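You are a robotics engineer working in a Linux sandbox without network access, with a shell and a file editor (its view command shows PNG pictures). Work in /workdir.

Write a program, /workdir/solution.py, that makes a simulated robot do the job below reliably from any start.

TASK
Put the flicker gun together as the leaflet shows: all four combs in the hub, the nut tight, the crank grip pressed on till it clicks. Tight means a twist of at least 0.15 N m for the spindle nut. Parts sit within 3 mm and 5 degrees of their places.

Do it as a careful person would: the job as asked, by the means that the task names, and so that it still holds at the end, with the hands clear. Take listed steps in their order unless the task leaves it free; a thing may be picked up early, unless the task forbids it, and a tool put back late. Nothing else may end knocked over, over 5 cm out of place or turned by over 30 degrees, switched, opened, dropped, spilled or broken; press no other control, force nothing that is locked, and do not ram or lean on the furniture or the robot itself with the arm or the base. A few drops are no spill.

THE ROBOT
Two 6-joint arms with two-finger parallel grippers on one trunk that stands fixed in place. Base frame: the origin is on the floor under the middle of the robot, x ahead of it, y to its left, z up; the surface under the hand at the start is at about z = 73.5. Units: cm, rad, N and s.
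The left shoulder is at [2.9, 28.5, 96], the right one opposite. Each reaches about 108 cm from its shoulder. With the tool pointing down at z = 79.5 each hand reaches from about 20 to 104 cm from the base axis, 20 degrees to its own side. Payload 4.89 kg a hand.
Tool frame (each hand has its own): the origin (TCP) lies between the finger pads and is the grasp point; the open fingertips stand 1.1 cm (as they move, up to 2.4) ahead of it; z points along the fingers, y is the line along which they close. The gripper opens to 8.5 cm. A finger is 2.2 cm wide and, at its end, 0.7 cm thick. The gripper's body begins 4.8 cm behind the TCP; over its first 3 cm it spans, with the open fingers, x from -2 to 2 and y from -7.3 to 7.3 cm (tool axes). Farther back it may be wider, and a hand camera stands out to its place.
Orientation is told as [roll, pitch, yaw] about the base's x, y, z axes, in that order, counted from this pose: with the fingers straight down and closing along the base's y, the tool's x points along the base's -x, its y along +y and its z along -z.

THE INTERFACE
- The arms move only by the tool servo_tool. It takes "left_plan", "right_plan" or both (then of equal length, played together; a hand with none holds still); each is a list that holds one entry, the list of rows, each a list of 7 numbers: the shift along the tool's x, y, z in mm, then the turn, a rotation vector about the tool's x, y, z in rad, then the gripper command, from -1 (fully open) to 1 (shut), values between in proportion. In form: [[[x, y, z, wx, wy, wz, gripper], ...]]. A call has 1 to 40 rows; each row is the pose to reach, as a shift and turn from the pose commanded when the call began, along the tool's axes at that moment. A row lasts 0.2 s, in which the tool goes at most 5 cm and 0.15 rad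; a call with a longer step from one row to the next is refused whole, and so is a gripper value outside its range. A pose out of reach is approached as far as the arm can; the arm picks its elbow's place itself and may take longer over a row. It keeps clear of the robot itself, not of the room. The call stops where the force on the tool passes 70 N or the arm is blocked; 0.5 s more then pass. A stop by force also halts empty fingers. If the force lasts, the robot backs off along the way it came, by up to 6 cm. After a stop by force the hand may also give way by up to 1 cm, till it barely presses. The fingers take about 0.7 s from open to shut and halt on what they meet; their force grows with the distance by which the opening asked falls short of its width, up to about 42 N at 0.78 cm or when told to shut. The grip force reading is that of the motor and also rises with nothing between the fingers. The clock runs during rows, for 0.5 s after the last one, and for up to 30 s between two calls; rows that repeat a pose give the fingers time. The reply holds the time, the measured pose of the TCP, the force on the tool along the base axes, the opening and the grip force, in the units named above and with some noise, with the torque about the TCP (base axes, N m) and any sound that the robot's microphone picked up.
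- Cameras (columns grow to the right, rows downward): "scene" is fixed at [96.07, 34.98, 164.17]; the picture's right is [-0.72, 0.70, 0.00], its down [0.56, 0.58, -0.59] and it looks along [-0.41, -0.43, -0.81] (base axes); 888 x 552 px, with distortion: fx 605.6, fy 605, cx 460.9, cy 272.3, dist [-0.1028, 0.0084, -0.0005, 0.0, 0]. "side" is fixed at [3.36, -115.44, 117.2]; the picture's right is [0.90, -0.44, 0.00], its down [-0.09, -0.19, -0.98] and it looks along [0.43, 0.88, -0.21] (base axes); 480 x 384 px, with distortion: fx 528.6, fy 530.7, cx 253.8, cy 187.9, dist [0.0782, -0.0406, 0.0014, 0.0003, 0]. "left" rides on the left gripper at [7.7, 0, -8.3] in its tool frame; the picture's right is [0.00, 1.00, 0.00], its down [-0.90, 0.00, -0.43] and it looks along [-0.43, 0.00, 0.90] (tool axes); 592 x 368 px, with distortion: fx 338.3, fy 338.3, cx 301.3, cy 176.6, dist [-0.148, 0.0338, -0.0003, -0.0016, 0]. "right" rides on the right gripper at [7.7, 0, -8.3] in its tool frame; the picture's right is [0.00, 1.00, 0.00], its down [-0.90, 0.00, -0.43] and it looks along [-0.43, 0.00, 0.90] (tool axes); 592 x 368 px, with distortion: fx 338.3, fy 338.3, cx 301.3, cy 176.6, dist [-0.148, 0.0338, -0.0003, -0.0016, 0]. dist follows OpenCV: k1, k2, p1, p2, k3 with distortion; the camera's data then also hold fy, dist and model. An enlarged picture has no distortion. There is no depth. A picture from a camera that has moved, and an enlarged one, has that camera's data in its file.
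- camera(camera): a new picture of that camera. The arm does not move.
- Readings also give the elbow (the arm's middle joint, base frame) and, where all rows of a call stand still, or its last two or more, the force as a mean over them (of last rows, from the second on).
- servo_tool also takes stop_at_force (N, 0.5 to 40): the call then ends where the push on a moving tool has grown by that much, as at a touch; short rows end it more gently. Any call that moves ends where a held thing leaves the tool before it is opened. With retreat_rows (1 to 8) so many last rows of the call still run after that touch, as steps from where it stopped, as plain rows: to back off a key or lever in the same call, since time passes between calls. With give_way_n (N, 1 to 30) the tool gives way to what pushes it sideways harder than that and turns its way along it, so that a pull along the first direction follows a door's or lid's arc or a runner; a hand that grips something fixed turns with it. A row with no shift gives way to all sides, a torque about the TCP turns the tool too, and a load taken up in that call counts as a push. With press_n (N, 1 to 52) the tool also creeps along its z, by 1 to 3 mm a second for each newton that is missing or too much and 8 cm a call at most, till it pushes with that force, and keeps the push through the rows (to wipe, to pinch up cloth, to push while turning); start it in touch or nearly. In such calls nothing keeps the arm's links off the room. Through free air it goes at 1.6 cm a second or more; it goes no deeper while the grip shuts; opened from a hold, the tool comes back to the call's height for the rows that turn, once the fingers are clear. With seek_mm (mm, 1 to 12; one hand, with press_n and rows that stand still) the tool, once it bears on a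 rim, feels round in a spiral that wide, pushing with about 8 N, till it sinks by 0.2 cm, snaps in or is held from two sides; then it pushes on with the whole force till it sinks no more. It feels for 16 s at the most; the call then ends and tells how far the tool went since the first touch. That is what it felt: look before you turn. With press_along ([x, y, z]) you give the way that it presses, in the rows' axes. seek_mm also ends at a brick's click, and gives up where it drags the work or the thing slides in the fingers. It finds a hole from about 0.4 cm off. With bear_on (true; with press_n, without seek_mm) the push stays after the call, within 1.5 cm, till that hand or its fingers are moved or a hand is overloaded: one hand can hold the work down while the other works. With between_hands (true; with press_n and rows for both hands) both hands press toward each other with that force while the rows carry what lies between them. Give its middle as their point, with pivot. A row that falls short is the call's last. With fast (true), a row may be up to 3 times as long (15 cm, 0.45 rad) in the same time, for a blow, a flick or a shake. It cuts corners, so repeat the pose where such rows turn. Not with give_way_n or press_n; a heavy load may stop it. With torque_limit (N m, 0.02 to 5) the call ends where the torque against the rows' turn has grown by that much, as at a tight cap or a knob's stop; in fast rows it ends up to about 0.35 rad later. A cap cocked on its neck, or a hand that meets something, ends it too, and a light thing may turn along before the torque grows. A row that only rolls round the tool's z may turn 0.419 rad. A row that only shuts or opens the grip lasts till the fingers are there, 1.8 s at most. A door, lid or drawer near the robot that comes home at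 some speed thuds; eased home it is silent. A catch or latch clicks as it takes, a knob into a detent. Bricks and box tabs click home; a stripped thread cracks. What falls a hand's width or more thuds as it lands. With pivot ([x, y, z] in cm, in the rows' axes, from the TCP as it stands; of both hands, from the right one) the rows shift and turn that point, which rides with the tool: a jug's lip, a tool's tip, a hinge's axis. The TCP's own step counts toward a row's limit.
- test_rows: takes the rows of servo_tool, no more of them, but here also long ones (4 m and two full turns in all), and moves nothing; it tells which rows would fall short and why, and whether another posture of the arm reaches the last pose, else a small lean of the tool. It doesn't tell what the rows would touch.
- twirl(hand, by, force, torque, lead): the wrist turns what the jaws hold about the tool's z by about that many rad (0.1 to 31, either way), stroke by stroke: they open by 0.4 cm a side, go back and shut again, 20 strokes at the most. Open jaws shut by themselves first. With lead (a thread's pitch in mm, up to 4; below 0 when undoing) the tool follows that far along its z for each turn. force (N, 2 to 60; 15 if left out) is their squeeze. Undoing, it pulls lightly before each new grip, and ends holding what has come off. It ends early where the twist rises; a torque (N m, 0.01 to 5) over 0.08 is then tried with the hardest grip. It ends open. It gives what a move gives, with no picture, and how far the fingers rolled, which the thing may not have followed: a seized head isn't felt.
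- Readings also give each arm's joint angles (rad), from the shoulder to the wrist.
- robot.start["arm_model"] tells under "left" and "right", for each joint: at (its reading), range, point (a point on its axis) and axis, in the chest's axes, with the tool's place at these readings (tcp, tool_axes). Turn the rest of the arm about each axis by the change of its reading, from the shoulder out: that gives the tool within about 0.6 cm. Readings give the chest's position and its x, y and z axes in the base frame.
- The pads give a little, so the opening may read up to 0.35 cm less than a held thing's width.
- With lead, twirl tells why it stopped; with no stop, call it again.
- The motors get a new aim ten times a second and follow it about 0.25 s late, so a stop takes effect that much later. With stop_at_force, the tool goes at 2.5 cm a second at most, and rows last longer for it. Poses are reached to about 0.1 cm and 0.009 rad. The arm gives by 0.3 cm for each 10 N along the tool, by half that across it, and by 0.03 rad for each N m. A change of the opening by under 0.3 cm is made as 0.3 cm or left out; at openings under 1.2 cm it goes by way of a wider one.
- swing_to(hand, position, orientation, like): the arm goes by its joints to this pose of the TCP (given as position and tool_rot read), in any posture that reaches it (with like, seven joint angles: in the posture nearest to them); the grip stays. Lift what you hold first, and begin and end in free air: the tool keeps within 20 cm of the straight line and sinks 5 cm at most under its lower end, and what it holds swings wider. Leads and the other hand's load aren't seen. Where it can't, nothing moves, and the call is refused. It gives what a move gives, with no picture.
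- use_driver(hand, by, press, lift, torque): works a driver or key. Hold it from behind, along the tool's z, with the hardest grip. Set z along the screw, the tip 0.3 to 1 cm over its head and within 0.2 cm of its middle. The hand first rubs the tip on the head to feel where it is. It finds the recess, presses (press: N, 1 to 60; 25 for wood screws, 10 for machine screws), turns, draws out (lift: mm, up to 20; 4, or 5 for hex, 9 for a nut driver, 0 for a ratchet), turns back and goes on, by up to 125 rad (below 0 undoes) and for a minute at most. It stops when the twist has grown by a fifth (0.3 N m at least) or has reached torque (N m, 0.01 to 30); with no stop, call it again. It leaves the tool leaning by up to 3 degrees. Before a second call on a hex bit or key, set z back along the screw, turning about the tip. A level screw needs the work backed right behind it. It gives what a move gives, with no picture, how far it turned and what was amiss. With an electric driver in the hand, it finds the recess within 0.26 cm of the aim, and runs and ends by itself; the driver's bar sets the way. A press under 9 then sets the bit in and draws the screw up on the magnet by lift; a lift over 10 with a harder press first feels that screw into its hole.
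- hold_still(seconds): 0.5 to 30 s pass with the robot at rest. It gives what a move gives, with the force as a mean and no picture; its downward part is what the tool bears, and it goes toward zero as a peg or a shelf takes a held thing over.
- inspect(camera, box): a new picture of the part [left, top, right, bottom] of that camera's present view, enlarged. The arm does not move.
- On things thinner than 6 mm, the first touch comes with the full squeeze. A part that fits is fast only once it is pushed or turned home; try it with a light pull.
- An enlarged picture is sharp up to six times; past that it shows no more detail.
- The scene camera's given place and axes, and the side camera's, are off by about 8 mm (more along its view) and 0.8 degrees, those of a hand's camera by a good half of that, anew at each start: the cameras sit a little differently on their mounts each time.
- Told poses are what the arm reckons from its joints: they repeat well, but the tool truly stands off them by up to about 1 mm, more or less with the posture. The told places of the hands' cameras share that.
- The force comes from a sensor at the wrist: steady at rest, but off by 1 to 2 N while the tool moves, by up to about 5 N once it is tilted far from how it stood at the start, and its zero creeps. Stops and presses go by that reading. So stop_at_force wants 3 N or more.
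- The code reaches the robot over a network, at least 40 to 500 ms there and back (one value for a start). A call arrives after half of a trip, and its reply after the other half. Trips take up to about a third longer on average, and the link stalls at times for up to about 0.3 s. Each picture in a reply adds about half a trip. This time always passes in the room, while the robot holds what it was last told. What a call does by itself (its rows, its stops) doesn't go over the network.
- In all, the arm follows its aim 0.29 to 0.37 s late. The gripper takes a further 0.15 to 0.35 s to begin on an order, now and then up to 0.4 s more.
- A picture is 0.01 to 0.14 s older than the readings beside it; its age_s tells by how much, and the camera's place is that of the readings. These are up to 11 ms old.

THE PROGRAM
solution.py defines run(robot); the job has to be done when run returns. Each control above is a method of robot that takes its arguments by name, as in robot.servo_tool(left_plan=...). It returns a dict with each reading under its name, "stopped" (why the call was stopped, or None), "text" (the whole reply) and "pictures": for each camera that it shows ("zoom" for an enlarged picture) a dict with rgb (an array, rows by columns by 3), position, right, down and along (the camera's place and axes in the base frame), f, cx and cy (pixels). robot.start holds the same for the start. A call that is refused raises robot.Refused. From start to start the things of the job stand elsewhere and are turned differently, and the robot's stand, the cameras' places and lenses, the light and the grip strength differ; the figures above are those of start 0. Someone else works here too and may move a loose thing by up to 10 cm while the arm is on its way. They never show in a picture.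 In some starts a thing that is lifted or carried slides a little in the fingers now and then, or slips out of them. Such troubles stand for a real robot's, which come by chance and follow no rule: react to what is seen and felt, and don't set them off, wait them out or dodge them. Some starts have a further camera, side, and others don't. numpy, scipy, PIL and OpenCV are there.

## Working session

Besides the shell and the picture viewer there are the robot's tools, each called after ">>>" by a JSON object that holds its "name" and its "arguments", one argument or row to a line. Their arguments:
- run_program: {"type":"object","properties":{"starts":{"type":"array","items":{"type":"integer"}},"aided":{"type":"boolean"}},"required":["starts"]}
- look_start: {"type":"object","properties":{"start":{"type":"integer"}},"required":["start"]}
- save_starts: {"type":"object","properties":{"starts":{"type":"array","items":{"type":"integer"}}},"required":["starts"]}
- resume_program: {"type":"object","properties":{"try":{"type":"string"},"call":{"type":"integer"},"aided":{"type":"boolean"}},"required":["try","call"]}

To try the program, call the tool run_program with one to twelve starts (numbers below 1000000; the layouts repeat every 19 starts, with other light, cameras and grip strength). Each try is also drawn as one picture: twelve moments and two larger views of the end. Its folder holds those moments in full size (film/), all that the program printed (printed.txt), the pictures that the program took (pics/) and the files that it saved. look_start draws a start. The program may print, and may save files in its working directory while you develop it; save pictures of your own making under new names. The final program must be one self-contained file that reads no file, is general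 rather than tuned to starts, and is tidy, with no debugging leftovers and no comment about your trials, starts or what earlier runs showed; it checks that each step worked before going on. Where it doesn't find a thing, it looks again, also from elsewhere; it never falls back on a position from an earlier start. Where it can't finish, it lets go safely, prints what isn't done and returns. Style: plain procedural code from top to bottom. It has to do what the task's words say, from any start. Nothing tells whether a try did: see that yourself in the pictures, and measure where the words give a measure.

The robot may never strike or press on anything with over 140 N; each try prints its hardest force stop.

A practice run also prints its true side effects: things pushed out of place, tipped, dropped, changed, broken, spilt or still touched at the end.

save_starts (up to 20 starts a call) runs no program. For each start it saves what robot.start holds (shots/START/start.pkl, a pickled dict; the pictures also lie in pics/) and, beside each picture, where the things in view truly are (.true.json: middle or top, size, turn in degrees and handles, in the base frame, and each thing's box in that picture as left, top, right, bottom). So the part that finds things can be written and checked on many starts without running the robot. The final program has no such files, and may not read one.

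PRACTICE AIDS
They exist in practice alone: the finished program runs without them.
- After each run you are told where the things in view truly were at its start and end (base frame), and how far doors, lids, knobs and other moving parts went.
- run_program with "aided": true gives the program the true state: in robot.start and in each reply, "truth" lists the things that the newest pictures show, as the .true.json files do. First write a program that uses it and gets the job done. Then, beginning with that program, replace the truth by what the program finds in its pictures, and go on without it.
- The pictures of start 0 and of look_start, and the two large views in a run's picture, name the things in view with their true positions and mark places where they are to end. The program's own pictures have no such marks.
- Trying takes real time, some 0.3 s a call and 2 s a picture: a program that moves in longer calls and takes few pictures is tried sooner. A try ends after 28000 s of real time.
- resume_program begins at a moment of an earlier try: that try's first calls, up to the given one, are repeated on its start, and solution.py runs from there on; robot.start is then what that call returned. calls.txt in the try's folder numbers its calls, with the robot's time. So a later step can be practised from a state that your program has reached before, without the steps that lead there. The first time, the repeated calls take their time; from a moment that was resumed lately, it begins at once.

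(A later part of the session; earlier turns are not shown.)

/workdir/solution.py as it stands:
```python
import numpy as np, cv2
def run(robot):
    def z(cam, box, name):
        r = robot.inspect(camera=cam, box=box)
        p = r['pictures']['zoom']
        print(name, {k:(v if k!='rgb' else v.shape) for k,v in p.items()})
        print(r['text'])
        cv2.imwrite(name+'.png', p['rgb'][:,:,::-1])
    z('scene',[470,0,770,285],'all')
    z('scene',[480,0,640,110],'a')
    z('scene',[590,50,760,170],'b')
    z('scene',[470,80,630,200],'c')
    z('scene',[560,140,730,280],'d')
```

```bash
cd /workdir; ls -R runs/002_start17; cat runs/002_start17/calls.txt
```

```text
runs/002_start17:
a.png
all.png
b.png
c.png
calls.txt
d.png
film
film.png
pics
printed.txt
solution.py

runs/002_start17/film:
00_0s.png
01_0s.png
02_0s.png
03_0s.png
04_0s.png
05_0s.png
06_1s.png
07_1s.png
08_1s.png
09_1s.png
10_1s.png
11_1s.png

runs/002_start17/pics:
000_left.json
000_left.png
000_right.json
000_right.png
000_scene.json
000_scene.png
000_side.json
000_side.png
001_zoom.json
001_zoom.png
002_zoom.json
002_zoom.png
003_zoom.json
003_zoom.png
004_zoom.json
004_zoom.png
005_zoom.json
005_zoom.png
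1 0.2 s inspect
2 0.5 s inspect
3 0.7 s inspect
4 1.0 s inspect
5 1.2 s inspect
```

View /workdir/runs/002_start17/film.png

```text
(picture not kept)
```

View /workdir/runs/002_start17/all.png

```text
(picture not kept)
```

```bash
cd /workdir; mkdir -p dev; cat > dev/lib0.py <<'E'
import numpy as np, cv2, json, pickle
from scipy.spatial.transform import Rotation as Rot
R0 = np.diag([-1., 1., -1.])
CAM_P = np.array([7.7, 0, -8.3])
CAM_R = np.array([[0,1,0],[-0.9026,0,-0.4305],[-0.4305,0,0.9026]])
S = {}
def rpy(r, p, y): return Rot.from_euler('xyz', [r, p, y]).as_matrix() @ R0
def note(r):
    if 'left_position' in r: S['r'] = r
    return r
def pose(h):
    r = S['r']; return np.array(r[h+'_position'], float), rpy(*r[h+'_tool_rot'])
def init(robot):
    S['robot'] = robot; note(robot.start)
    for h in ('left','right'):
        S[h] = pose(h); S[h+'g'] = -1.0
def gcmd(w): return float(np.clip(1 - 2*w/8.52, -1, 1))
def move(h, p=None, R=None, g=None, step=4.0, astep=0.14, extra=0, **kw):
    p0, Ra = S[h]
    p = p0 if p is None else np.array(p, float)
    R = Ra if R is None else R
    if g is not None: S[h+'g'] = g
    d = Ra.T @ (p - p0); w = Rot.from_matrix(Ra.T @ R).as_rotvec()
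    n = max(1, int(np.ceil(max(np.linalg.norm(d)/step, np.linalg.norm(w)/astep))))
    if n + extra > 40:
        move(h, (p0+p)/2, Ra @ Rot.from_rotvec(w/2).as_matrix(), None, step, astep, **kw)
        return move(h, p, R, None, step, astep, extra, **kw)
    rows = [list(map(float, np.r_[d*10*k/n, w*k/n, S[h+'g']])) for k in range(1, n+1)]
    rows += [rows[-1]]*extra
    r = note(S['robot'].servo_tool(**{h+'_plan': [rows]}, **kw))
    S[h] = (p, R)
    if r['stopped'] or 'press_n' in kw or 'give_way_n' in kw:
        S[h] = pose(h)
    return r
def save(name, p):
    cv2.imwrite(name+'.png', p['rgb'][:,:,::-1])
    json.dump({k:(v.tolist() if hasattr(v,'tolist') else v) for k,v in p.items() if k!='rgb'}, open(name+'.json','w'))
def shot(h, name, box=None):
    if box is None:
        r = S['robot'].camera(camera=h); p = r['pictures'][h]
    else:
        r = S['robot'].inspect(camera=h, box=box); p = r['pictures']['zoom']
    save(name, p); return r
def lookpose(target, dist, R):
    along = R @ CAM_R[2]
    return np.array(target) - along*dist - R @ CAM_P
def truth(r, name):
    t = r['truth']
    t = t['things'] if isinstance(t, dict) else t
    return [x for x in t if x['name']==name]
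E
cat dev/lib0.py > solution.py; cat >> solution.py <<'E'
def run(robot):
    init(robot)
    print(robot.start['truth'])
    R = rpy(0,-0.45,0)
    r = move('right', lookpose([92,-2,88], 36, R), R)
    print(r['text'], r.keys(), r['pictures'].keys())
    r = move('left', [55,40,110])
    r = move('right', lookpose([92,11,88], 36, R), R)
    shot('right','leaf')
    for i,(x,y) in enumerate([(100,20),(290,20),(100,130),(290,130),(100,230),(290,230)]):
        shot('right',f'leaf{i}',[x,y,x+210,y+130])
E
```

```text
(no output)
```

>>> {"name": "run_program", "arguments": {
  "starts": [17],
  "aided": true
}}

```text
start 17: the program ran to its end; ended at 8 s after 10 calls; force stops 0; side effects: none; picture: runs/003_start17/film.png
truly, at the start (base frame, cm): slotted hub middle [54.2, -33.1, 78.6], turned 94.0 degrees; spring comb middle [67.0, -11.8, 78.5], turned -90.0 degrees; spring comb middle [67.0, -23.8, 78.5], turned -90.0 degrees; spring comb middle [74.5, -11.8, 78.5], turned -90.0 degrees; spring comb middle [74.5, -23.8, 78.5], turned -90.0 degrees; flick roller middle [56.0, -21.0, 78.6], turned -90.0 degrees; side cover middle [67.1, 35.0, 76.0], turned 159.0 degrees; crank middle [50.6, 49.2, 75.5], turned -104.0 degrees; spindle nut middle [45.5, 6.6, 74.6], turned -63.0 degrees; crank grip middle [58.8, -25.5, 75.8], turned -51.0 degrees; gun drum middle [63.9, 8.4, 81.1], turned -90.0 degrees; flicker gun work board middle [65.0, 11.0, 74.9], turned -90.0 degrees
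truly, at the end (base frame, cm): slotted hub middle [54.2, -33.1, 78.6], turned 94.0 degrees; spring comb middle [67.0, -11.8, 78.5], turned -90.0 degrees; spring comb middle [67.0, -23.8, 78.5], turned -90.0 degrees; spring comb middle [74.5, -11.8, 78.5], turned -90.0 degrees; spring comb middle [74.5, -23.8, 78.5], turned -90.0 degrees; flick roller middle [56.0, -21.0, 78.6], turned -90.0 degrees; side cover middle [67.1, 35.0, 76.0], turned 159.0 degrees; crank middle [50.6, 49.2, 75.5], turned -104.0 degrees; spindle nut middle [45.5, 6.6, 74.6], turned -63.0 degrees; crank grip middle [58.8, -25.5, 75.8], turned -51.0 degrees; gun drum middle [63.9, 8.4, 81.1], turned -90.0 degrees; leaflet middle [95.1, 5.2, 86.8], turned -90.0 degrees; flicker gun work board middle [65.0, 11.0, 74.9], turned -90.0 degrees
7.0, -23.8, 78.5], 'size': [5.3, 0.8, 8.4], 'yaw': -90.0, 'tilt': 2, 'foot_top_z': [74.2, 82.8]}, {'name': 'spring comb', 'centre': [74.5, -11.8, 78.5], 'size': [5.3, 0.8, 8.4], 'yaw': -90.0, 'tilt': 2, 'foot_top_z': [74.2, 82.8]}, {'name': 'spring comb', 'centre': [74.5, -23.8, 78.5], 'size': [5.3, 0.8, 8.4], 'yaw': -90.0, 'tilt': 2, 'foot_top_z': [74.2, 82.8]}, {'name': 'flick roller', 'centre': [56.0, -21.0, 78.6], 'size': [1.8, 1.8, 8.4], 'yaw': -90.0, 'tilt': 0, 'foot_top_z': [74.4, 82.8]}, {'name': 'side cover', 'centre': [67.1, 35.0, 76.0], 'size': [15.6, 18.8, 1.7], 'yaw': 159.0, 'tilt': 0, 'foot_top_z': [75.2, 76.9]}, {'name': 'crank', 'centre': [50.6, 49.2, 75.5], 'size': [8.5, 2.6, 2.2], 'yaw': -104.0, 'tilt': 0, 'foot_top_z': [74.4, 76.6]}, {'name': 'spindle nut', 'centre': [45.5, 6.6, 74.6], 'size': [2.7, 2.7, 1.6], 'yaw': -63.0, 'tilt': 43, 'foot_top_z': [72.8, 76.4]}, {'name': 'crank grip', 'centre': [58.8, -25.5, 75.8], 'size': [3.1, 3.0, 4.9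], 'yaw': -51.0, 'tilt': 82, 'foot_top_z': [74.0, 77.7]}, {'name': 'gun drum', 'centre': [63.9, 8.4, 81.1], 'size': [20.8, 18.8, 13.5], 'yaw': -90.0, 'tilt': 0, 'foot_top_z': [74.4, 87.9]}, {'name': 'flicker gun work board', 'centre': [65.0, 11.0, 74.9], 'size': [90.0, 36.0, 2.9], 'yaw': -90.0, 'tilt': 0, 'foot_top_z': [73.5, 76.4]}]
t: 2.6
left_position: [61.56, 26.39, 106.02]
left_tool_rot: [0.0, 0.0, 0.0]
left_ft_force: [0.0, -0.3, 0.5]
left_wrist_torque: [0.04, 0.0, 0.01]
left_width: 8.51
left_grip_force: 0.1
left_joint angles: [0.04, 0.182, 0.0, 1.583, 1.765, 1.571, 0.038]
left_elbow: [13.62, 40.99, 137.81]
right_position: [74.4, -1.96, 106.38]
right_tool_rot: [0.002, -0.452, 0.0]
right_ft_force: [-0.8, -0.4, -0.2]
right_wrist_torque: [0.03, -0.1, 0.07]
right_width: 8.51
right_grip_force: 0.1
right_joint angles: [0.414, 0.534, 0.0, 1.257, 2.208, 1.745, 0.375]
right_elbow: [25.48, -32.7, 132.61]
right joints allow a turn about the tool's z of: [2.618, -3.316]
chest position: [-0.01, 0.02, 96.01]
chest axes: [[1.0, 0.0001, 0.0], [-0.0001, 1.0, 0.0], [0.0, 0.0, 1.0]] dict_keys(['stopped', 'text', 't', 'left_position', 'left_tool_rot', 'left_ft_force', 'left_wrist_torque', 'left_width', 'left_grip_force', 'left_joint angles', 'left_elbow', 'right_position', 'right_tool_rot', 'right_ft_force', 'right_wrist_torque', 'right_width', 'right_grip_force', 'right_joint angles', 'right_elbow', "right joints allow a turn about the tool's z of", 'chest position', 'chest axes', 'truth', 'pictures']) dict_keys([])
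```

```bash
cd /workdir/runs/003_start17; python3 -c "
import cv2,numpy as np
a=[cv2.imread(f'leaf{i}.png') for i in range(6)]
print(a[0].shape)
m=np.vstack([np.hstack(a[i:i+2]) for i in (0,2,4)])
cv2.imwrite('/workdir/tmp/m.png',cv2.resize(m[::-1,::-1],None,fx=1.4,fy=1.4,interpolation=cv2.INTER_CUBIC))
cv2.imwrite('/workdir/tmp/m2.png',cv2.resize(cv2.imread('leaf.png')[::-1,::-1],None,fx=2,fy=2,interpolation=cv2.INTER_CUBIC))
"
```

```text
(373, 592, 3)
```

View /workdir/tmp/m.png

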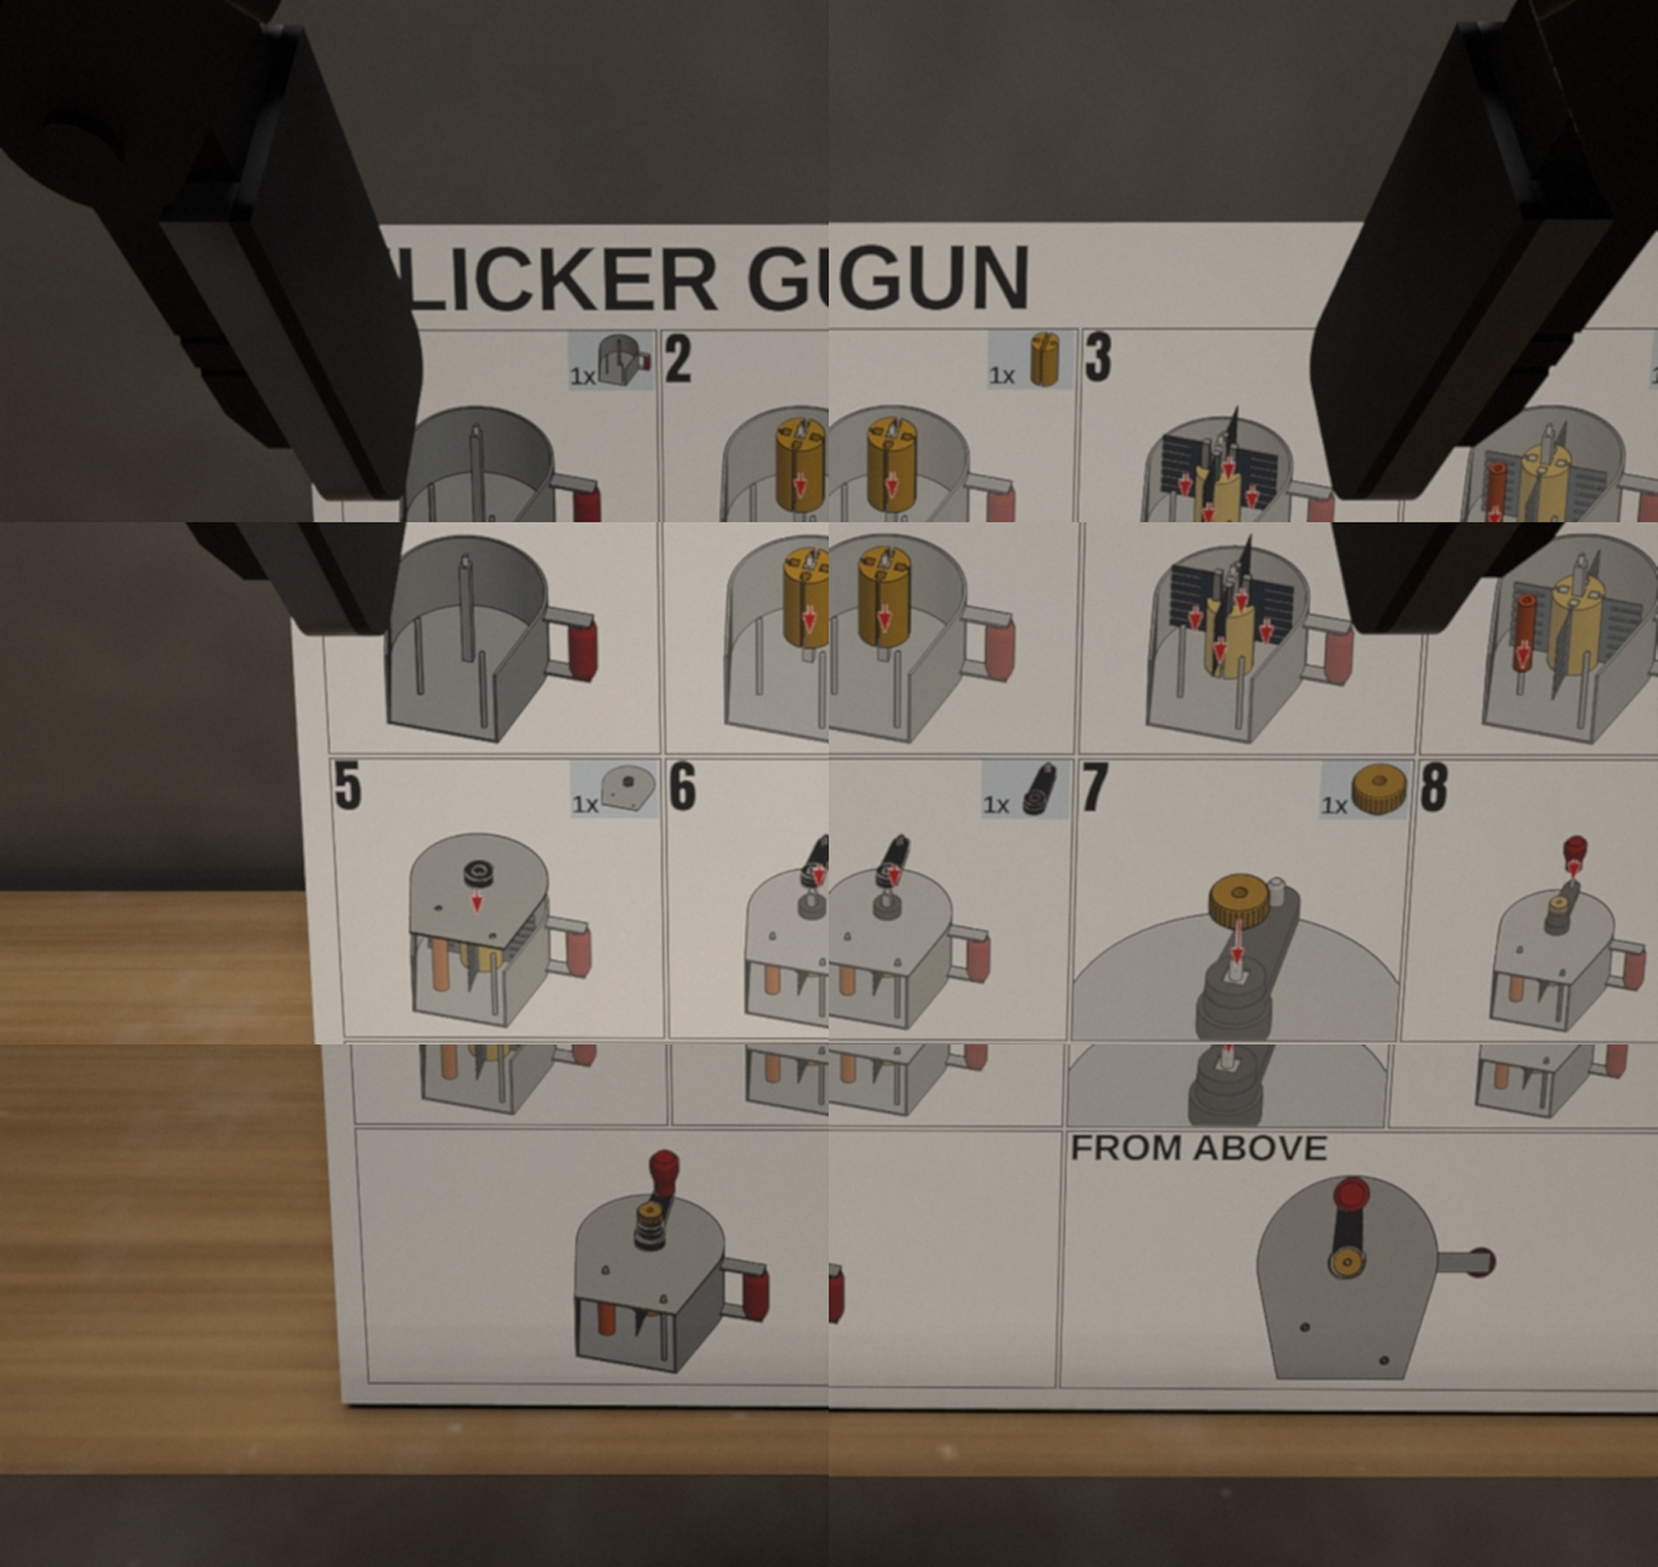

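```bash
cd /workdir; cat >> dev/lib0.py <<'E'
def proj(p, X):
    X = np.asarray(X, float) - p['position']
    x, y, z = X @ p['right'], X @ p['down'], X @ p['along']
    x, y = x/z, y/z
    d = p.get('dist')
    if d is not None:
        r2 = x*x + y*y; k = 1 + d[0]*r2 + d[1]*r2*r2
        x, y = x*k + 2*d[2]*x*y + d[3]*(r2+2*x*x), y*k + d[2]*(r2+2*y*y) + 2*d[3]*x*y
    return np.stack([p['f']*x + p['cx'], p.get('fy', p['f'])*y + p['cy']], -1)
def campic(h):
    p, R = S[h]; s = S['robot'].start['pictures'][h]
    A = CAM_R @ R.T
    return dict(position=p + R @ CAM_P, right=A[0], down=A[1], along=A[2], f=s['f'], cx=s['cx'], cy=s['cy'], dist=s['dist'])
def zoomat(h, X, half, name):
    c = campic(h); u, v = proj(c, X)
    w = max(50, half*c['f']/np.dot(np.array(X)-c['position'], c['along'])); hh = w*0.62
    return shot(h, name, [int(max(0,u-w)), int(max(0,v-hh)), int(min(592,u+w)), int(min(368,v+hh))])
def goto(h, p, R, z=104):
    p0 = S[h][0]
    if p0[2] < z: move(h, [p0[0],p0[1],z])
    move(h, [p[0],p[1],max(z,p[2])], R)
    return move(h, p, extra=1)
def view(h, X, dist, yaw, tilt, half, name):
    R = rpy(0, 0.445 - tilt, yaw)
    goto(h, lookpose(X, dist, R), R)
    zoomat(h, X, half, name)
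E
cat dev/lib0.py > solution.py; cat >> solution.py <<'E'
def run(robot):
    init(robot)
    h='right'
    view(h,[54.2,-33.1,82.8],20,0,0,4.5,'hub_top')
    view(h,[54.2,-33.1,80],24,0,0.6,8,'hub_obl')
    view(h,[56,-21,82.8],20,0,0,3,'roller_top')
    view(h,[58.8,-25.5,75.8],26,0,0,5,'grip_top')
    view(h,[58.8,-25.5,75.8],27,0.7,0.6,5,'grip_o1')
    view(h,[58.8,-25.5,75.8],27,-0.9,0.6,5,'grip_o2')
    view(h,[67,-11.8,82.8],20,0,0,4.5,'comb_top')
    view(h,[67,-11.8,79],26,0,0.9,8,'comb_o1')
    view(h,[67,-23.8,79],26,1.2,0.7,8,'comb_o2')
    view(h,[67,-23.8,82],20,0,0.6,4,'comb_o3')
    view(h,[64,-0,82],30,0,0.4,10,'handle')
    move(h,[50,-35,110],R0)
    h='left'
    view(h,[64,11,80],30,0,0,17,'drum_top')
    view(h,[64,11,81],30,0,0.8,15,'drum_o')
    view(h,[65.5,11,86],20,0,0.7,3.5,'spindle')
    view(h,[65.5,11,86],20,0,0,3.5,'spindle_top')
    view(h,[67.1,35,76],30,0,0,17,'cover_top')
    view(h,[68,35,76],24,0,0.7,8,'cover_o')
    view(h,[50.6,49.2,76],20,0,0,7,'crank_top')
    view(h,[50.6,49.2,76],22,0,0.8,6,'crank_o')
    view(h,[45.5,6.6,74.6],22,0,0,3,'nut_top')
    view(h,[45.5,6.6,74.6],22,-1.2,0.7,3,'nut_o')
E
cat > dev/mos.py <<'E'
import sys, cv2, numpy as np
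out, cols, sc = sys.argv[1], int(sys.argv[2]), float(sys.argv[3])
ims=[]
for f in sys.argv[4:]:
    im=cv2.imread(f)
    if im is None: print('missing',f); continue
    im=cv2.resize(im,None,fx=sc,fy=sc,interpolation=cv2.INTER_CUBIC if sc>1 else cv2.INTER_AREA)
    cv2.putText(im,f.split('/')[-1][:-4] if 'runs' not in f else f.split('/')[1][:3]+' '+f.split('/')[-1][:-4],(4,16),0,0.55,(0,255,255),1)
    ims.append(im)
H=max(i.shape[0] for i in ims); W=max(i.shape[1] for i in ims)
ims=[cv2.copyMakeBorder(i,0,H-i.shape[0],0,W-i.shape[1],0) for i in ims]
while len(ims)%cols: ims.append(ims[0]*0)
cv2.imwrite(out,np.vstack([np.hstack(ims[i:i+cols]) for i in range(0,len(ims),cols)]))
E
```

```text
(no output)
```

>>> {"name": "run_program", "arguments": {
  "starts": [17],
  "aided": true
}}

```text
start 17: the program ran to its end; ended at 121 s after 83 calls; force stops 0; side effects: none; picture: runs/004_start17/film.png
truly, at the start (base frame, cm): slotted hub middle [54.2, -33.1, 78.6], turned 94.0 degrees; spring comb middle [67.0, -11.8, 78.5], turned -90.0 degrees; spring comb middle [67.0, -23.8, 78.5], turned -90.0 degrees; spring comb middle [74.5, -11.8, 78.5], turned -90.0 degrees; spring comb middle [74.5, -23.8, 78.5], turned -90.0 degrees; flick roller middle [56.0, -21.0, 78.6], turned -90.0 degrees; side cover middle [67.1, 35.0, 76.0], turned 159.0 degrees; crank middle [50.6, 49.2, 75.5], turned -104.0 degrees; spindle nut middle [45.5, 6.6, 74.6], turned -63.0 degrees; crank grip middle [58.8, -25.5, 75.8], turned -51.0 degrees; gun drum middle [63.9, 8.4, 81.1], turned -90.0 degrees; flicker gun work board middle [65.0, 11.0, 74.9], turned -90.0 degrees
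truly, at the end (base frame, cm): slotted hub middle [54.2, -33.1, 78.6], turned 94.0 degrees; spring comb middle [67.0, -11.8, 78.5], turned -90.0 degrees; spring comb middle [67.0, -23.8, 78.5], turned -90.0 degrees; spring comb middle [74.5, -11.8, 78.5], turned -90.0 degrees; spring comb middle [74.5, -23.8, 78.5], turned -90.0 degrees; flick roller middle [56.0, -21.0, 78.6], turned -90.0 degrees; side cover middle [67.1, 35.0, 76.0], turned 159.0 degrees; crank middle [50.6, 49.2, 75.5], turned -104.0 degrees; spindle nut middle [45.5, 6.6, 74.6], turned -63.0 degrees; crank grip middle [58.8, -25.5, 75.8], turned -51.0 degrees; gun drum middle [63.9, 8.4, 81.1], turned -90.0 degrees; flicker gun work board middle [65.0, 11.0, 74.9], turned -90.0 degrees
```

```bash
cd /workdir/runs/004_start17; python3 ../../dev/mos.py ../../tmp/m.png 3 1 hub_top.png hub_obl.png roller_top.png grip_top.png grip_o1.png grip_o2.png comb_top.png comb_o1.png comb_o2.png comb_o3.png handle.png;  python3 ../../dev/mos.py ../../tmp/m2.png 3 1 drum_top.png drum_o.png spindle.png spindle_top.png cover_top.png cover_o.png crank_top.png crank_o.png nut_top.png nut_o.png
```

```text
(no output)
```

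View /workdir/tmp/m.png

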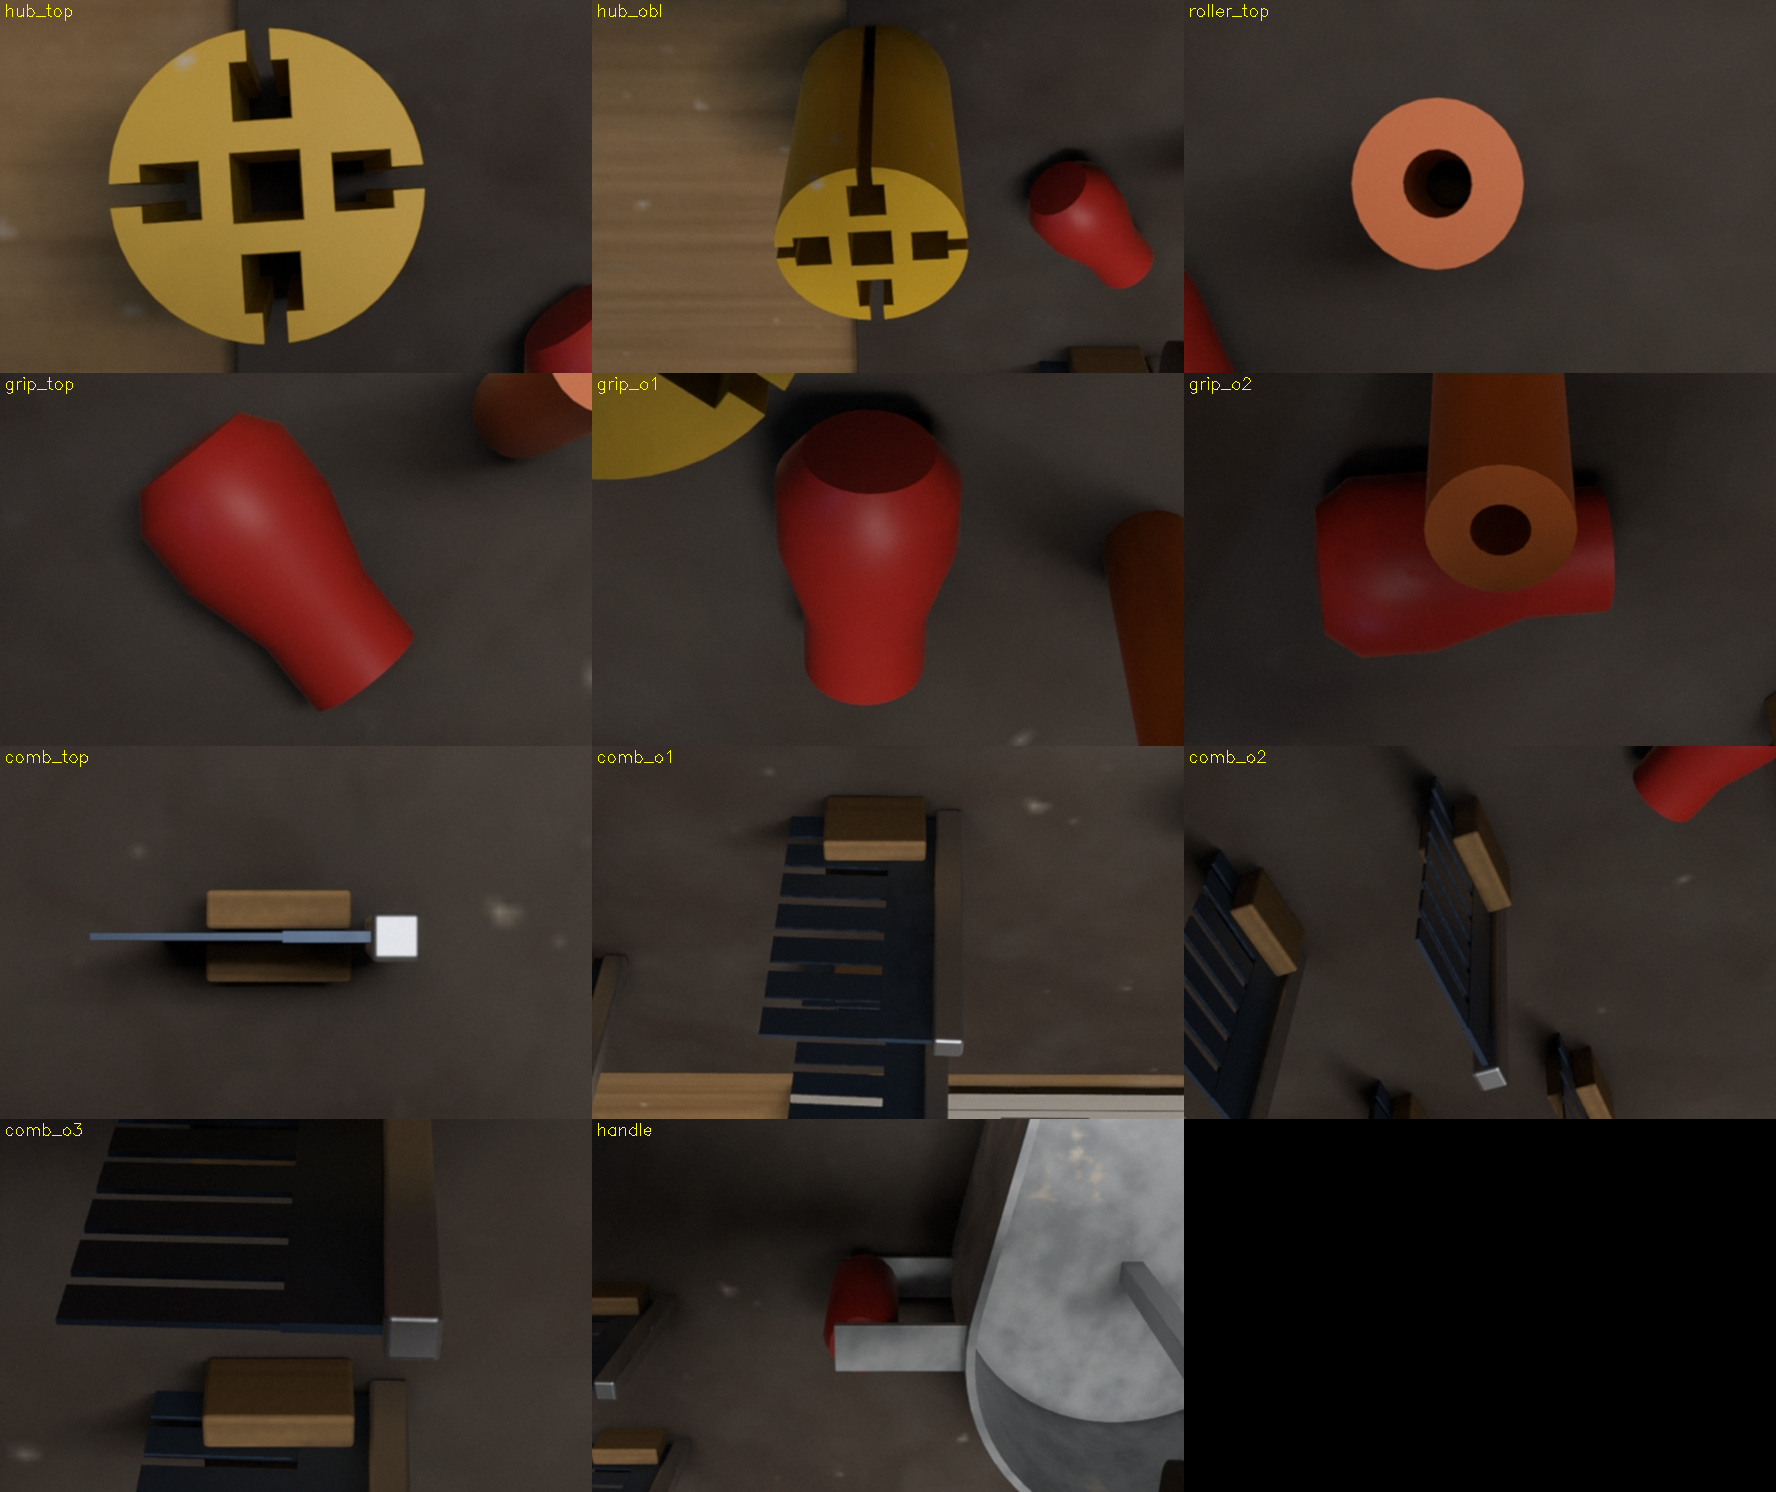

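View /workdir/tmp/m2.png

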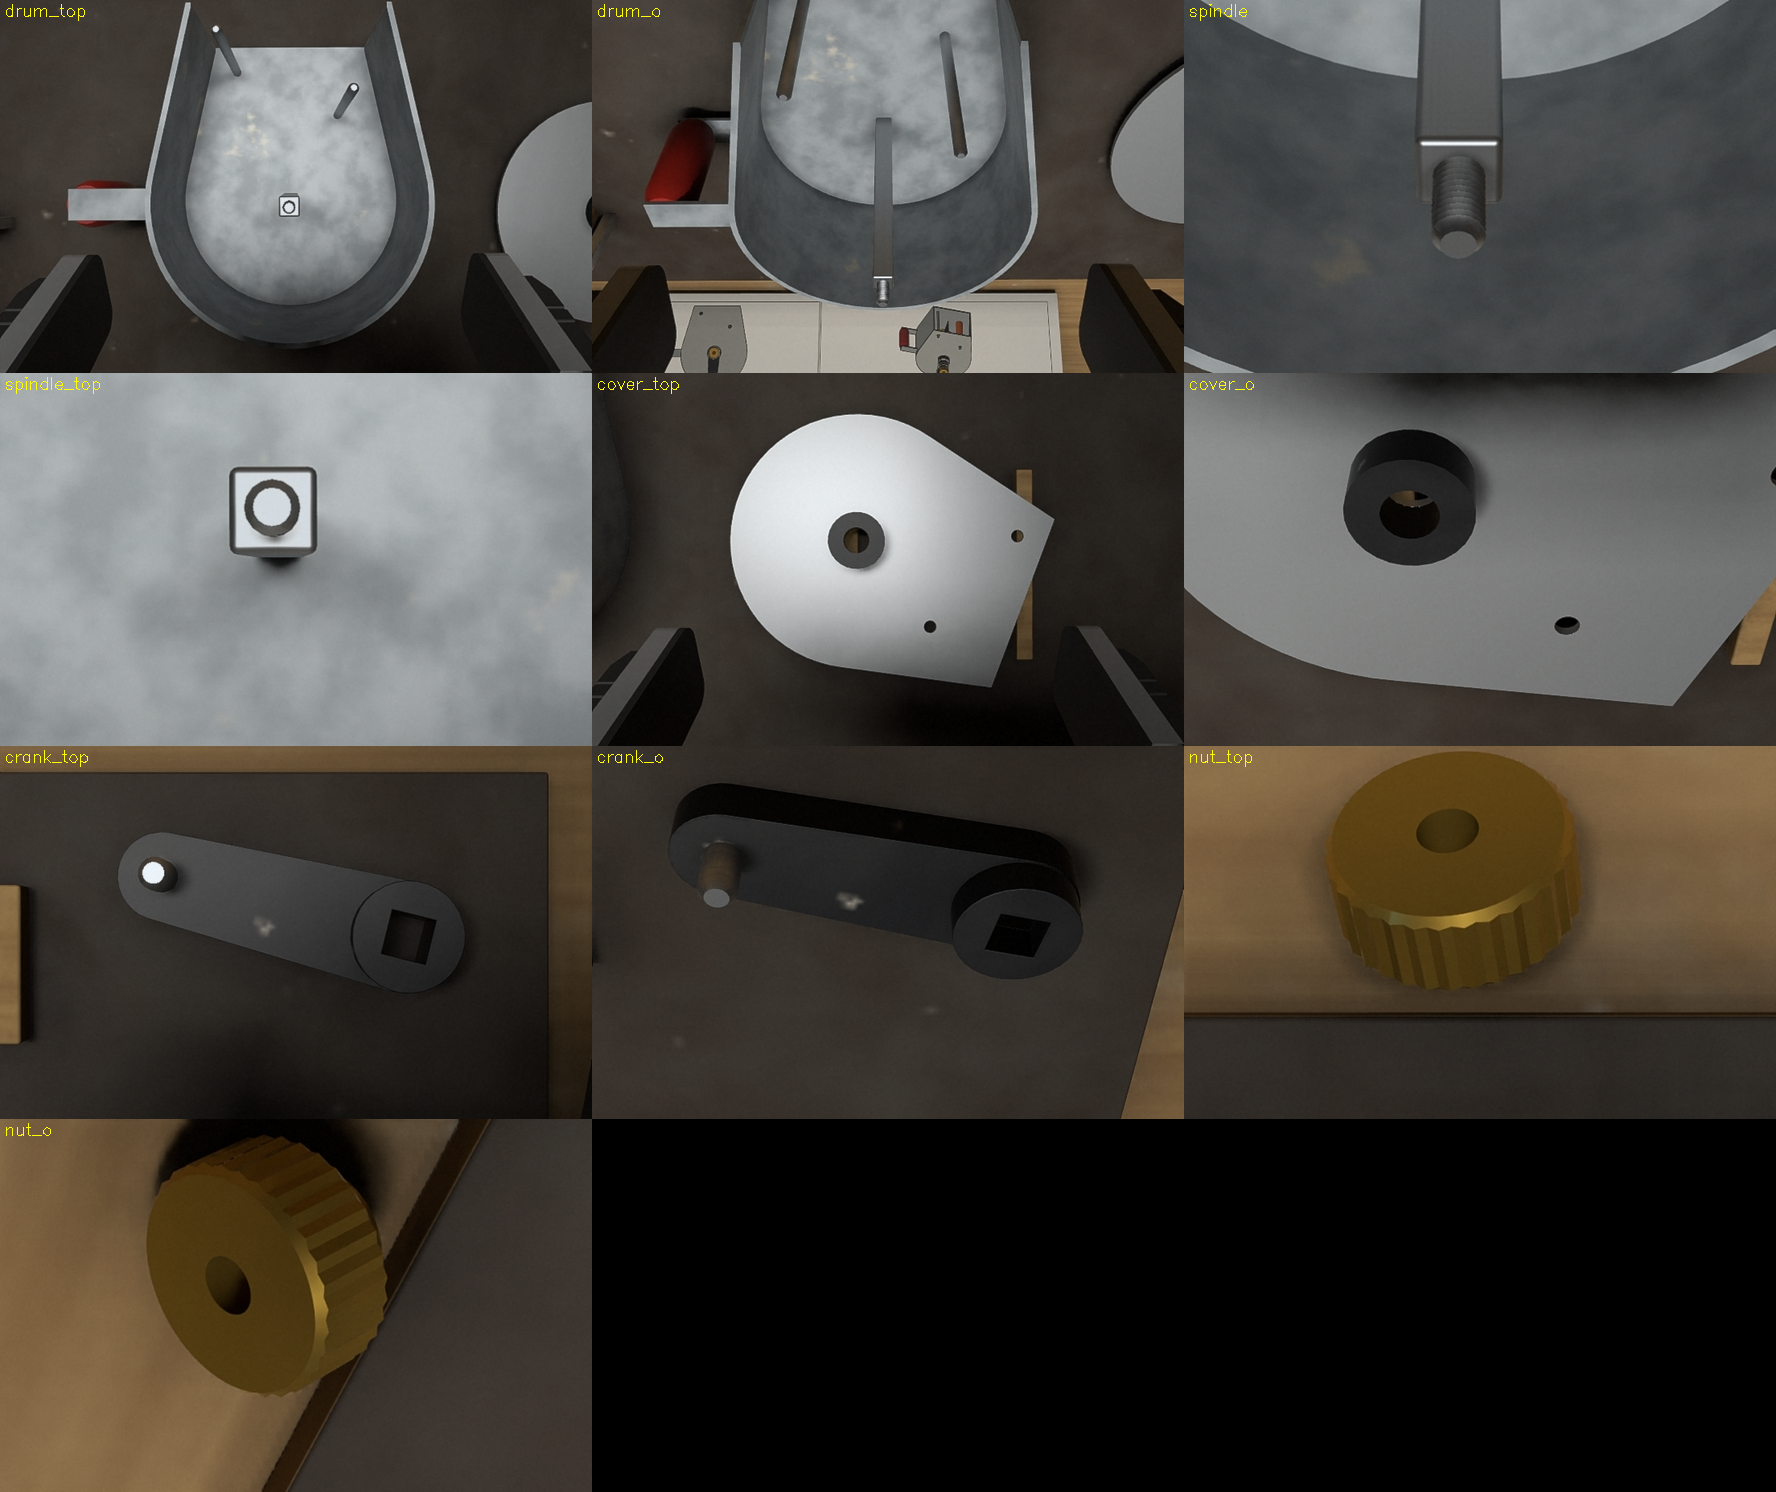

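```bash
cd /workdir; cat > tmp/c.py <<'E'
import pickle, numpy as np, sys
sys.path.insert(0,'dev')
from lib0 import *
P=[];A=[]
for s in range(19):
    d=pickle.load(open(f'shots/{s}/start.pkl','rb'))
    for h in('left','right'):
        p=d['pictures'][h]; m=d['arm_model'][h]
        R=np.array(m['tool_axes']).T
        R2=rpy(*d[h+'_tool_rot'])
        P.append(R2.T@(p['position']-d[h+'_position'])); A.append(np.array([p['right'],p['down'],p['along']])@R2)
    print(s,p['f'],p['cx'],p['cy'],p['dist'],list(d['pictures']))
print(np.mean(P,0),np.std(P,0)); print(np.mean(A,0),np.std(A,0))
E
python3 tmp/c.py
cat dev/lib0.py > solution.py; cat >> solution.py <<'E'
def err(h, tag):
    p,R = pose(h); 
    print(tag, np.round(p-S[h][0],2), np.round(Rot.from_matrix(R@S[h][1].T).as_rotvec(),3), S['r'][h+'_ft_force'], S['r'][h+'_wrist_torque'], S['r'][h+'_width'], S['r']['t'], S['r']['stopped'])
def run(robot):
    init(robot)
    X=[65.5,11,84]
    for h,park in (('left',[50,45,108]),('right',[50,-35,108])):
        move('right' if h=='left' else 'left', [50,-35,108] if h=='left' else [50,45,108], R0)
        for k,(d,yaw,tilt) in enumerate([(24,0,0.2),(24,1.5,0.2),(24,-1.5,0.2),(24,2.7 if h=='right' else -2.7,0.2),(24,0,0.7),(34,0,0.45),(24,1.0,0.7),(24,-1.0,0.7)]):
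            R = rpy(0, 0.445 - tilt, yaw)
            if abs(yaw-S.get('y',0))>3: move(h,None,rpy(0,0,0))
            if abs(yaw-S.get('y',0))>3 or k==4: move(h,None,rpy(0,0,0))
            S['y']=yaw
            move(h,lookpose(X,d,R),R); err(h,'arr')
            note(robot.hold_still(seconds=0.5)); err(h,'   +0.5')
            zoomat(h,[64,11,84],14,f'{h}{k}a'); zoomat(h,[65.5,11,87],3,f'{h}{k}b')
        move(h,[60,11,104],R0); err(h,'small')
        for dd in ([0.05,0,0],[0.05,0,0],[0,0.05,0],[0,-0.05,0],[-0.1,0,0],[0,0,0.1],[0,0,-2]):
            move(h,S[h][0]+dd); err(h,str(dd))
        for a in (0.005,0.01,0):
            move(h,None,rpy(a,a,a)); err(h,str(a))
    h='right'
    for box in ([0,0,592,368],[-50,-50,642,418],[250,300,350,400],[280,170,300,190]):
        try:
            r=shot(h,'box%d'%box[0],box); p=r['pictures']['zoom']; print(box,p['f'],p['cx'],p['cy'],p['rgb'].shape,r['text'])
        except robot.Refused as e: print(box,e)
    for w in (8.5,5,3,1.5,0):
        move(h,[64,11,96],g=gcmd(w),extra=4); err(h,'w'); shot(h,f'fing{int(w*10)}',[130,160,470,368])
E
```

```text
0 338.3 301.3 176.6 [-0.148   0.0338 -0.0003 -0.0016  0.    ] ['scene', 'right', 'left', 'side']
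1 338.3 301.3 176.6 [-0.148   0.0338 -0.0003 -0.0016  0.    ] ['scene', 'right', 'left', 'side']
2 338.3 301.3 176.6 [-0.148   0.0338 -0.0003 -0.0016  0.    ] ['scene', 'right', 'left', 'side']
3 338.3 301.3 176.6 [-0.148   0.0338 -0.0003 -0.0016  0.    ] ['scene', 'right', 'left', 'side']
4 338.3 301.3 176.6 [-0.148   0.0338 -0.0003 -0.0016  0.    ] ['scene', 'right', 'left', 'side']
5 338.3 301.3 176.6 [-0.148   0.0338 -0.0003 -0.0016  0.    ] ['scene', 'right', 'left', 'side']
6 338.3 301.3 176.6 [-0.148   0.0338 -0.0003 -0.0016  0.    ] ['scene', 'right', 'left', 'side']
7 338.3 301.3 176.6 [-0.148   0.0338 -0.0003 -0.0016  0.    ] ['scene', 'right', 'left', 'side']
8 338.3 301.3 176.6 [-0.148   0.0338 -0.0003 -0.0016  0.    ] ['scene', 'right', 'left', 'side']
9 338.3 301.3 176.6 [-0.148   0.0338 -0.0003 -0.0016  0.    ] ['scene', 'right', 'left', 'side']
10 338.3 301.3 176.6 [-0.148   0.0338 -0.0003 -0.0016  0.    ] ['scene', 'right', 'left', 'side']
11 338.3 301.3 176.6 [-0.148   0.0338 -0.0003 -0.0016  0.    ] ['scene', 'right', 'left', 'side']
12 338.3 301.3 176.6 [-0.148   0.0338 -0.0003 -0.0016  0.    ] ['scene', 'right', 'left', 'side']
13 338.3 301.3 176.6 [-0.148   0.0338 -0.0003 -0.0016  0.    ] ['scene', 'right', 'left', 'side']
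14 338.3 301.3 176.6 [-0.148   0.0338 -0.0003 -0.0016  0.    ] ['scene', 'right', 'left', 'side']
15 338.3 301.3 176.6 [-0.148   0.0338 -0.0003 -0.0016  0.    ] ['scene', 'right', 'left', 'side']
16 338.3 301.3 176.6 [-0.148   0.0338 -0.0003 -0.0016  0.    ] ['scene', 'right', 'left', 'side']
17 338.3 301.3 176.6 [-0.148   0.0338 -0.0003 -0.0016  0.    ] ['scene', 'right', 'left', 'side']
18 338.3 301.3 176.6 [-0.148   0.0338 -0.0003 -0.0016  0.    ] ['scene', 'right', 'left', 'side']
[ 7.67569172e+00  5.02640947e-03 -8.25946503e+00] [0.10677163 0.04579828 0.19658287]
[[-5.76313212e-05  1.00000048e+00  1.31241624e-04]
 [-9.02646643e-01  7.13277101e-06 -4.30394685e-01]
 [-4.30394561e-01 -1.39484953e-04  9.02646690e-01]] [[1.01806007e-03 1.70712504e-06 1.03071200e-03]
 [3.47061310e-04 9.22913344e-04 7.36548104e-04]
 [7.36558750e-04 1.11478164e-03 3.47073023e-04]]
```

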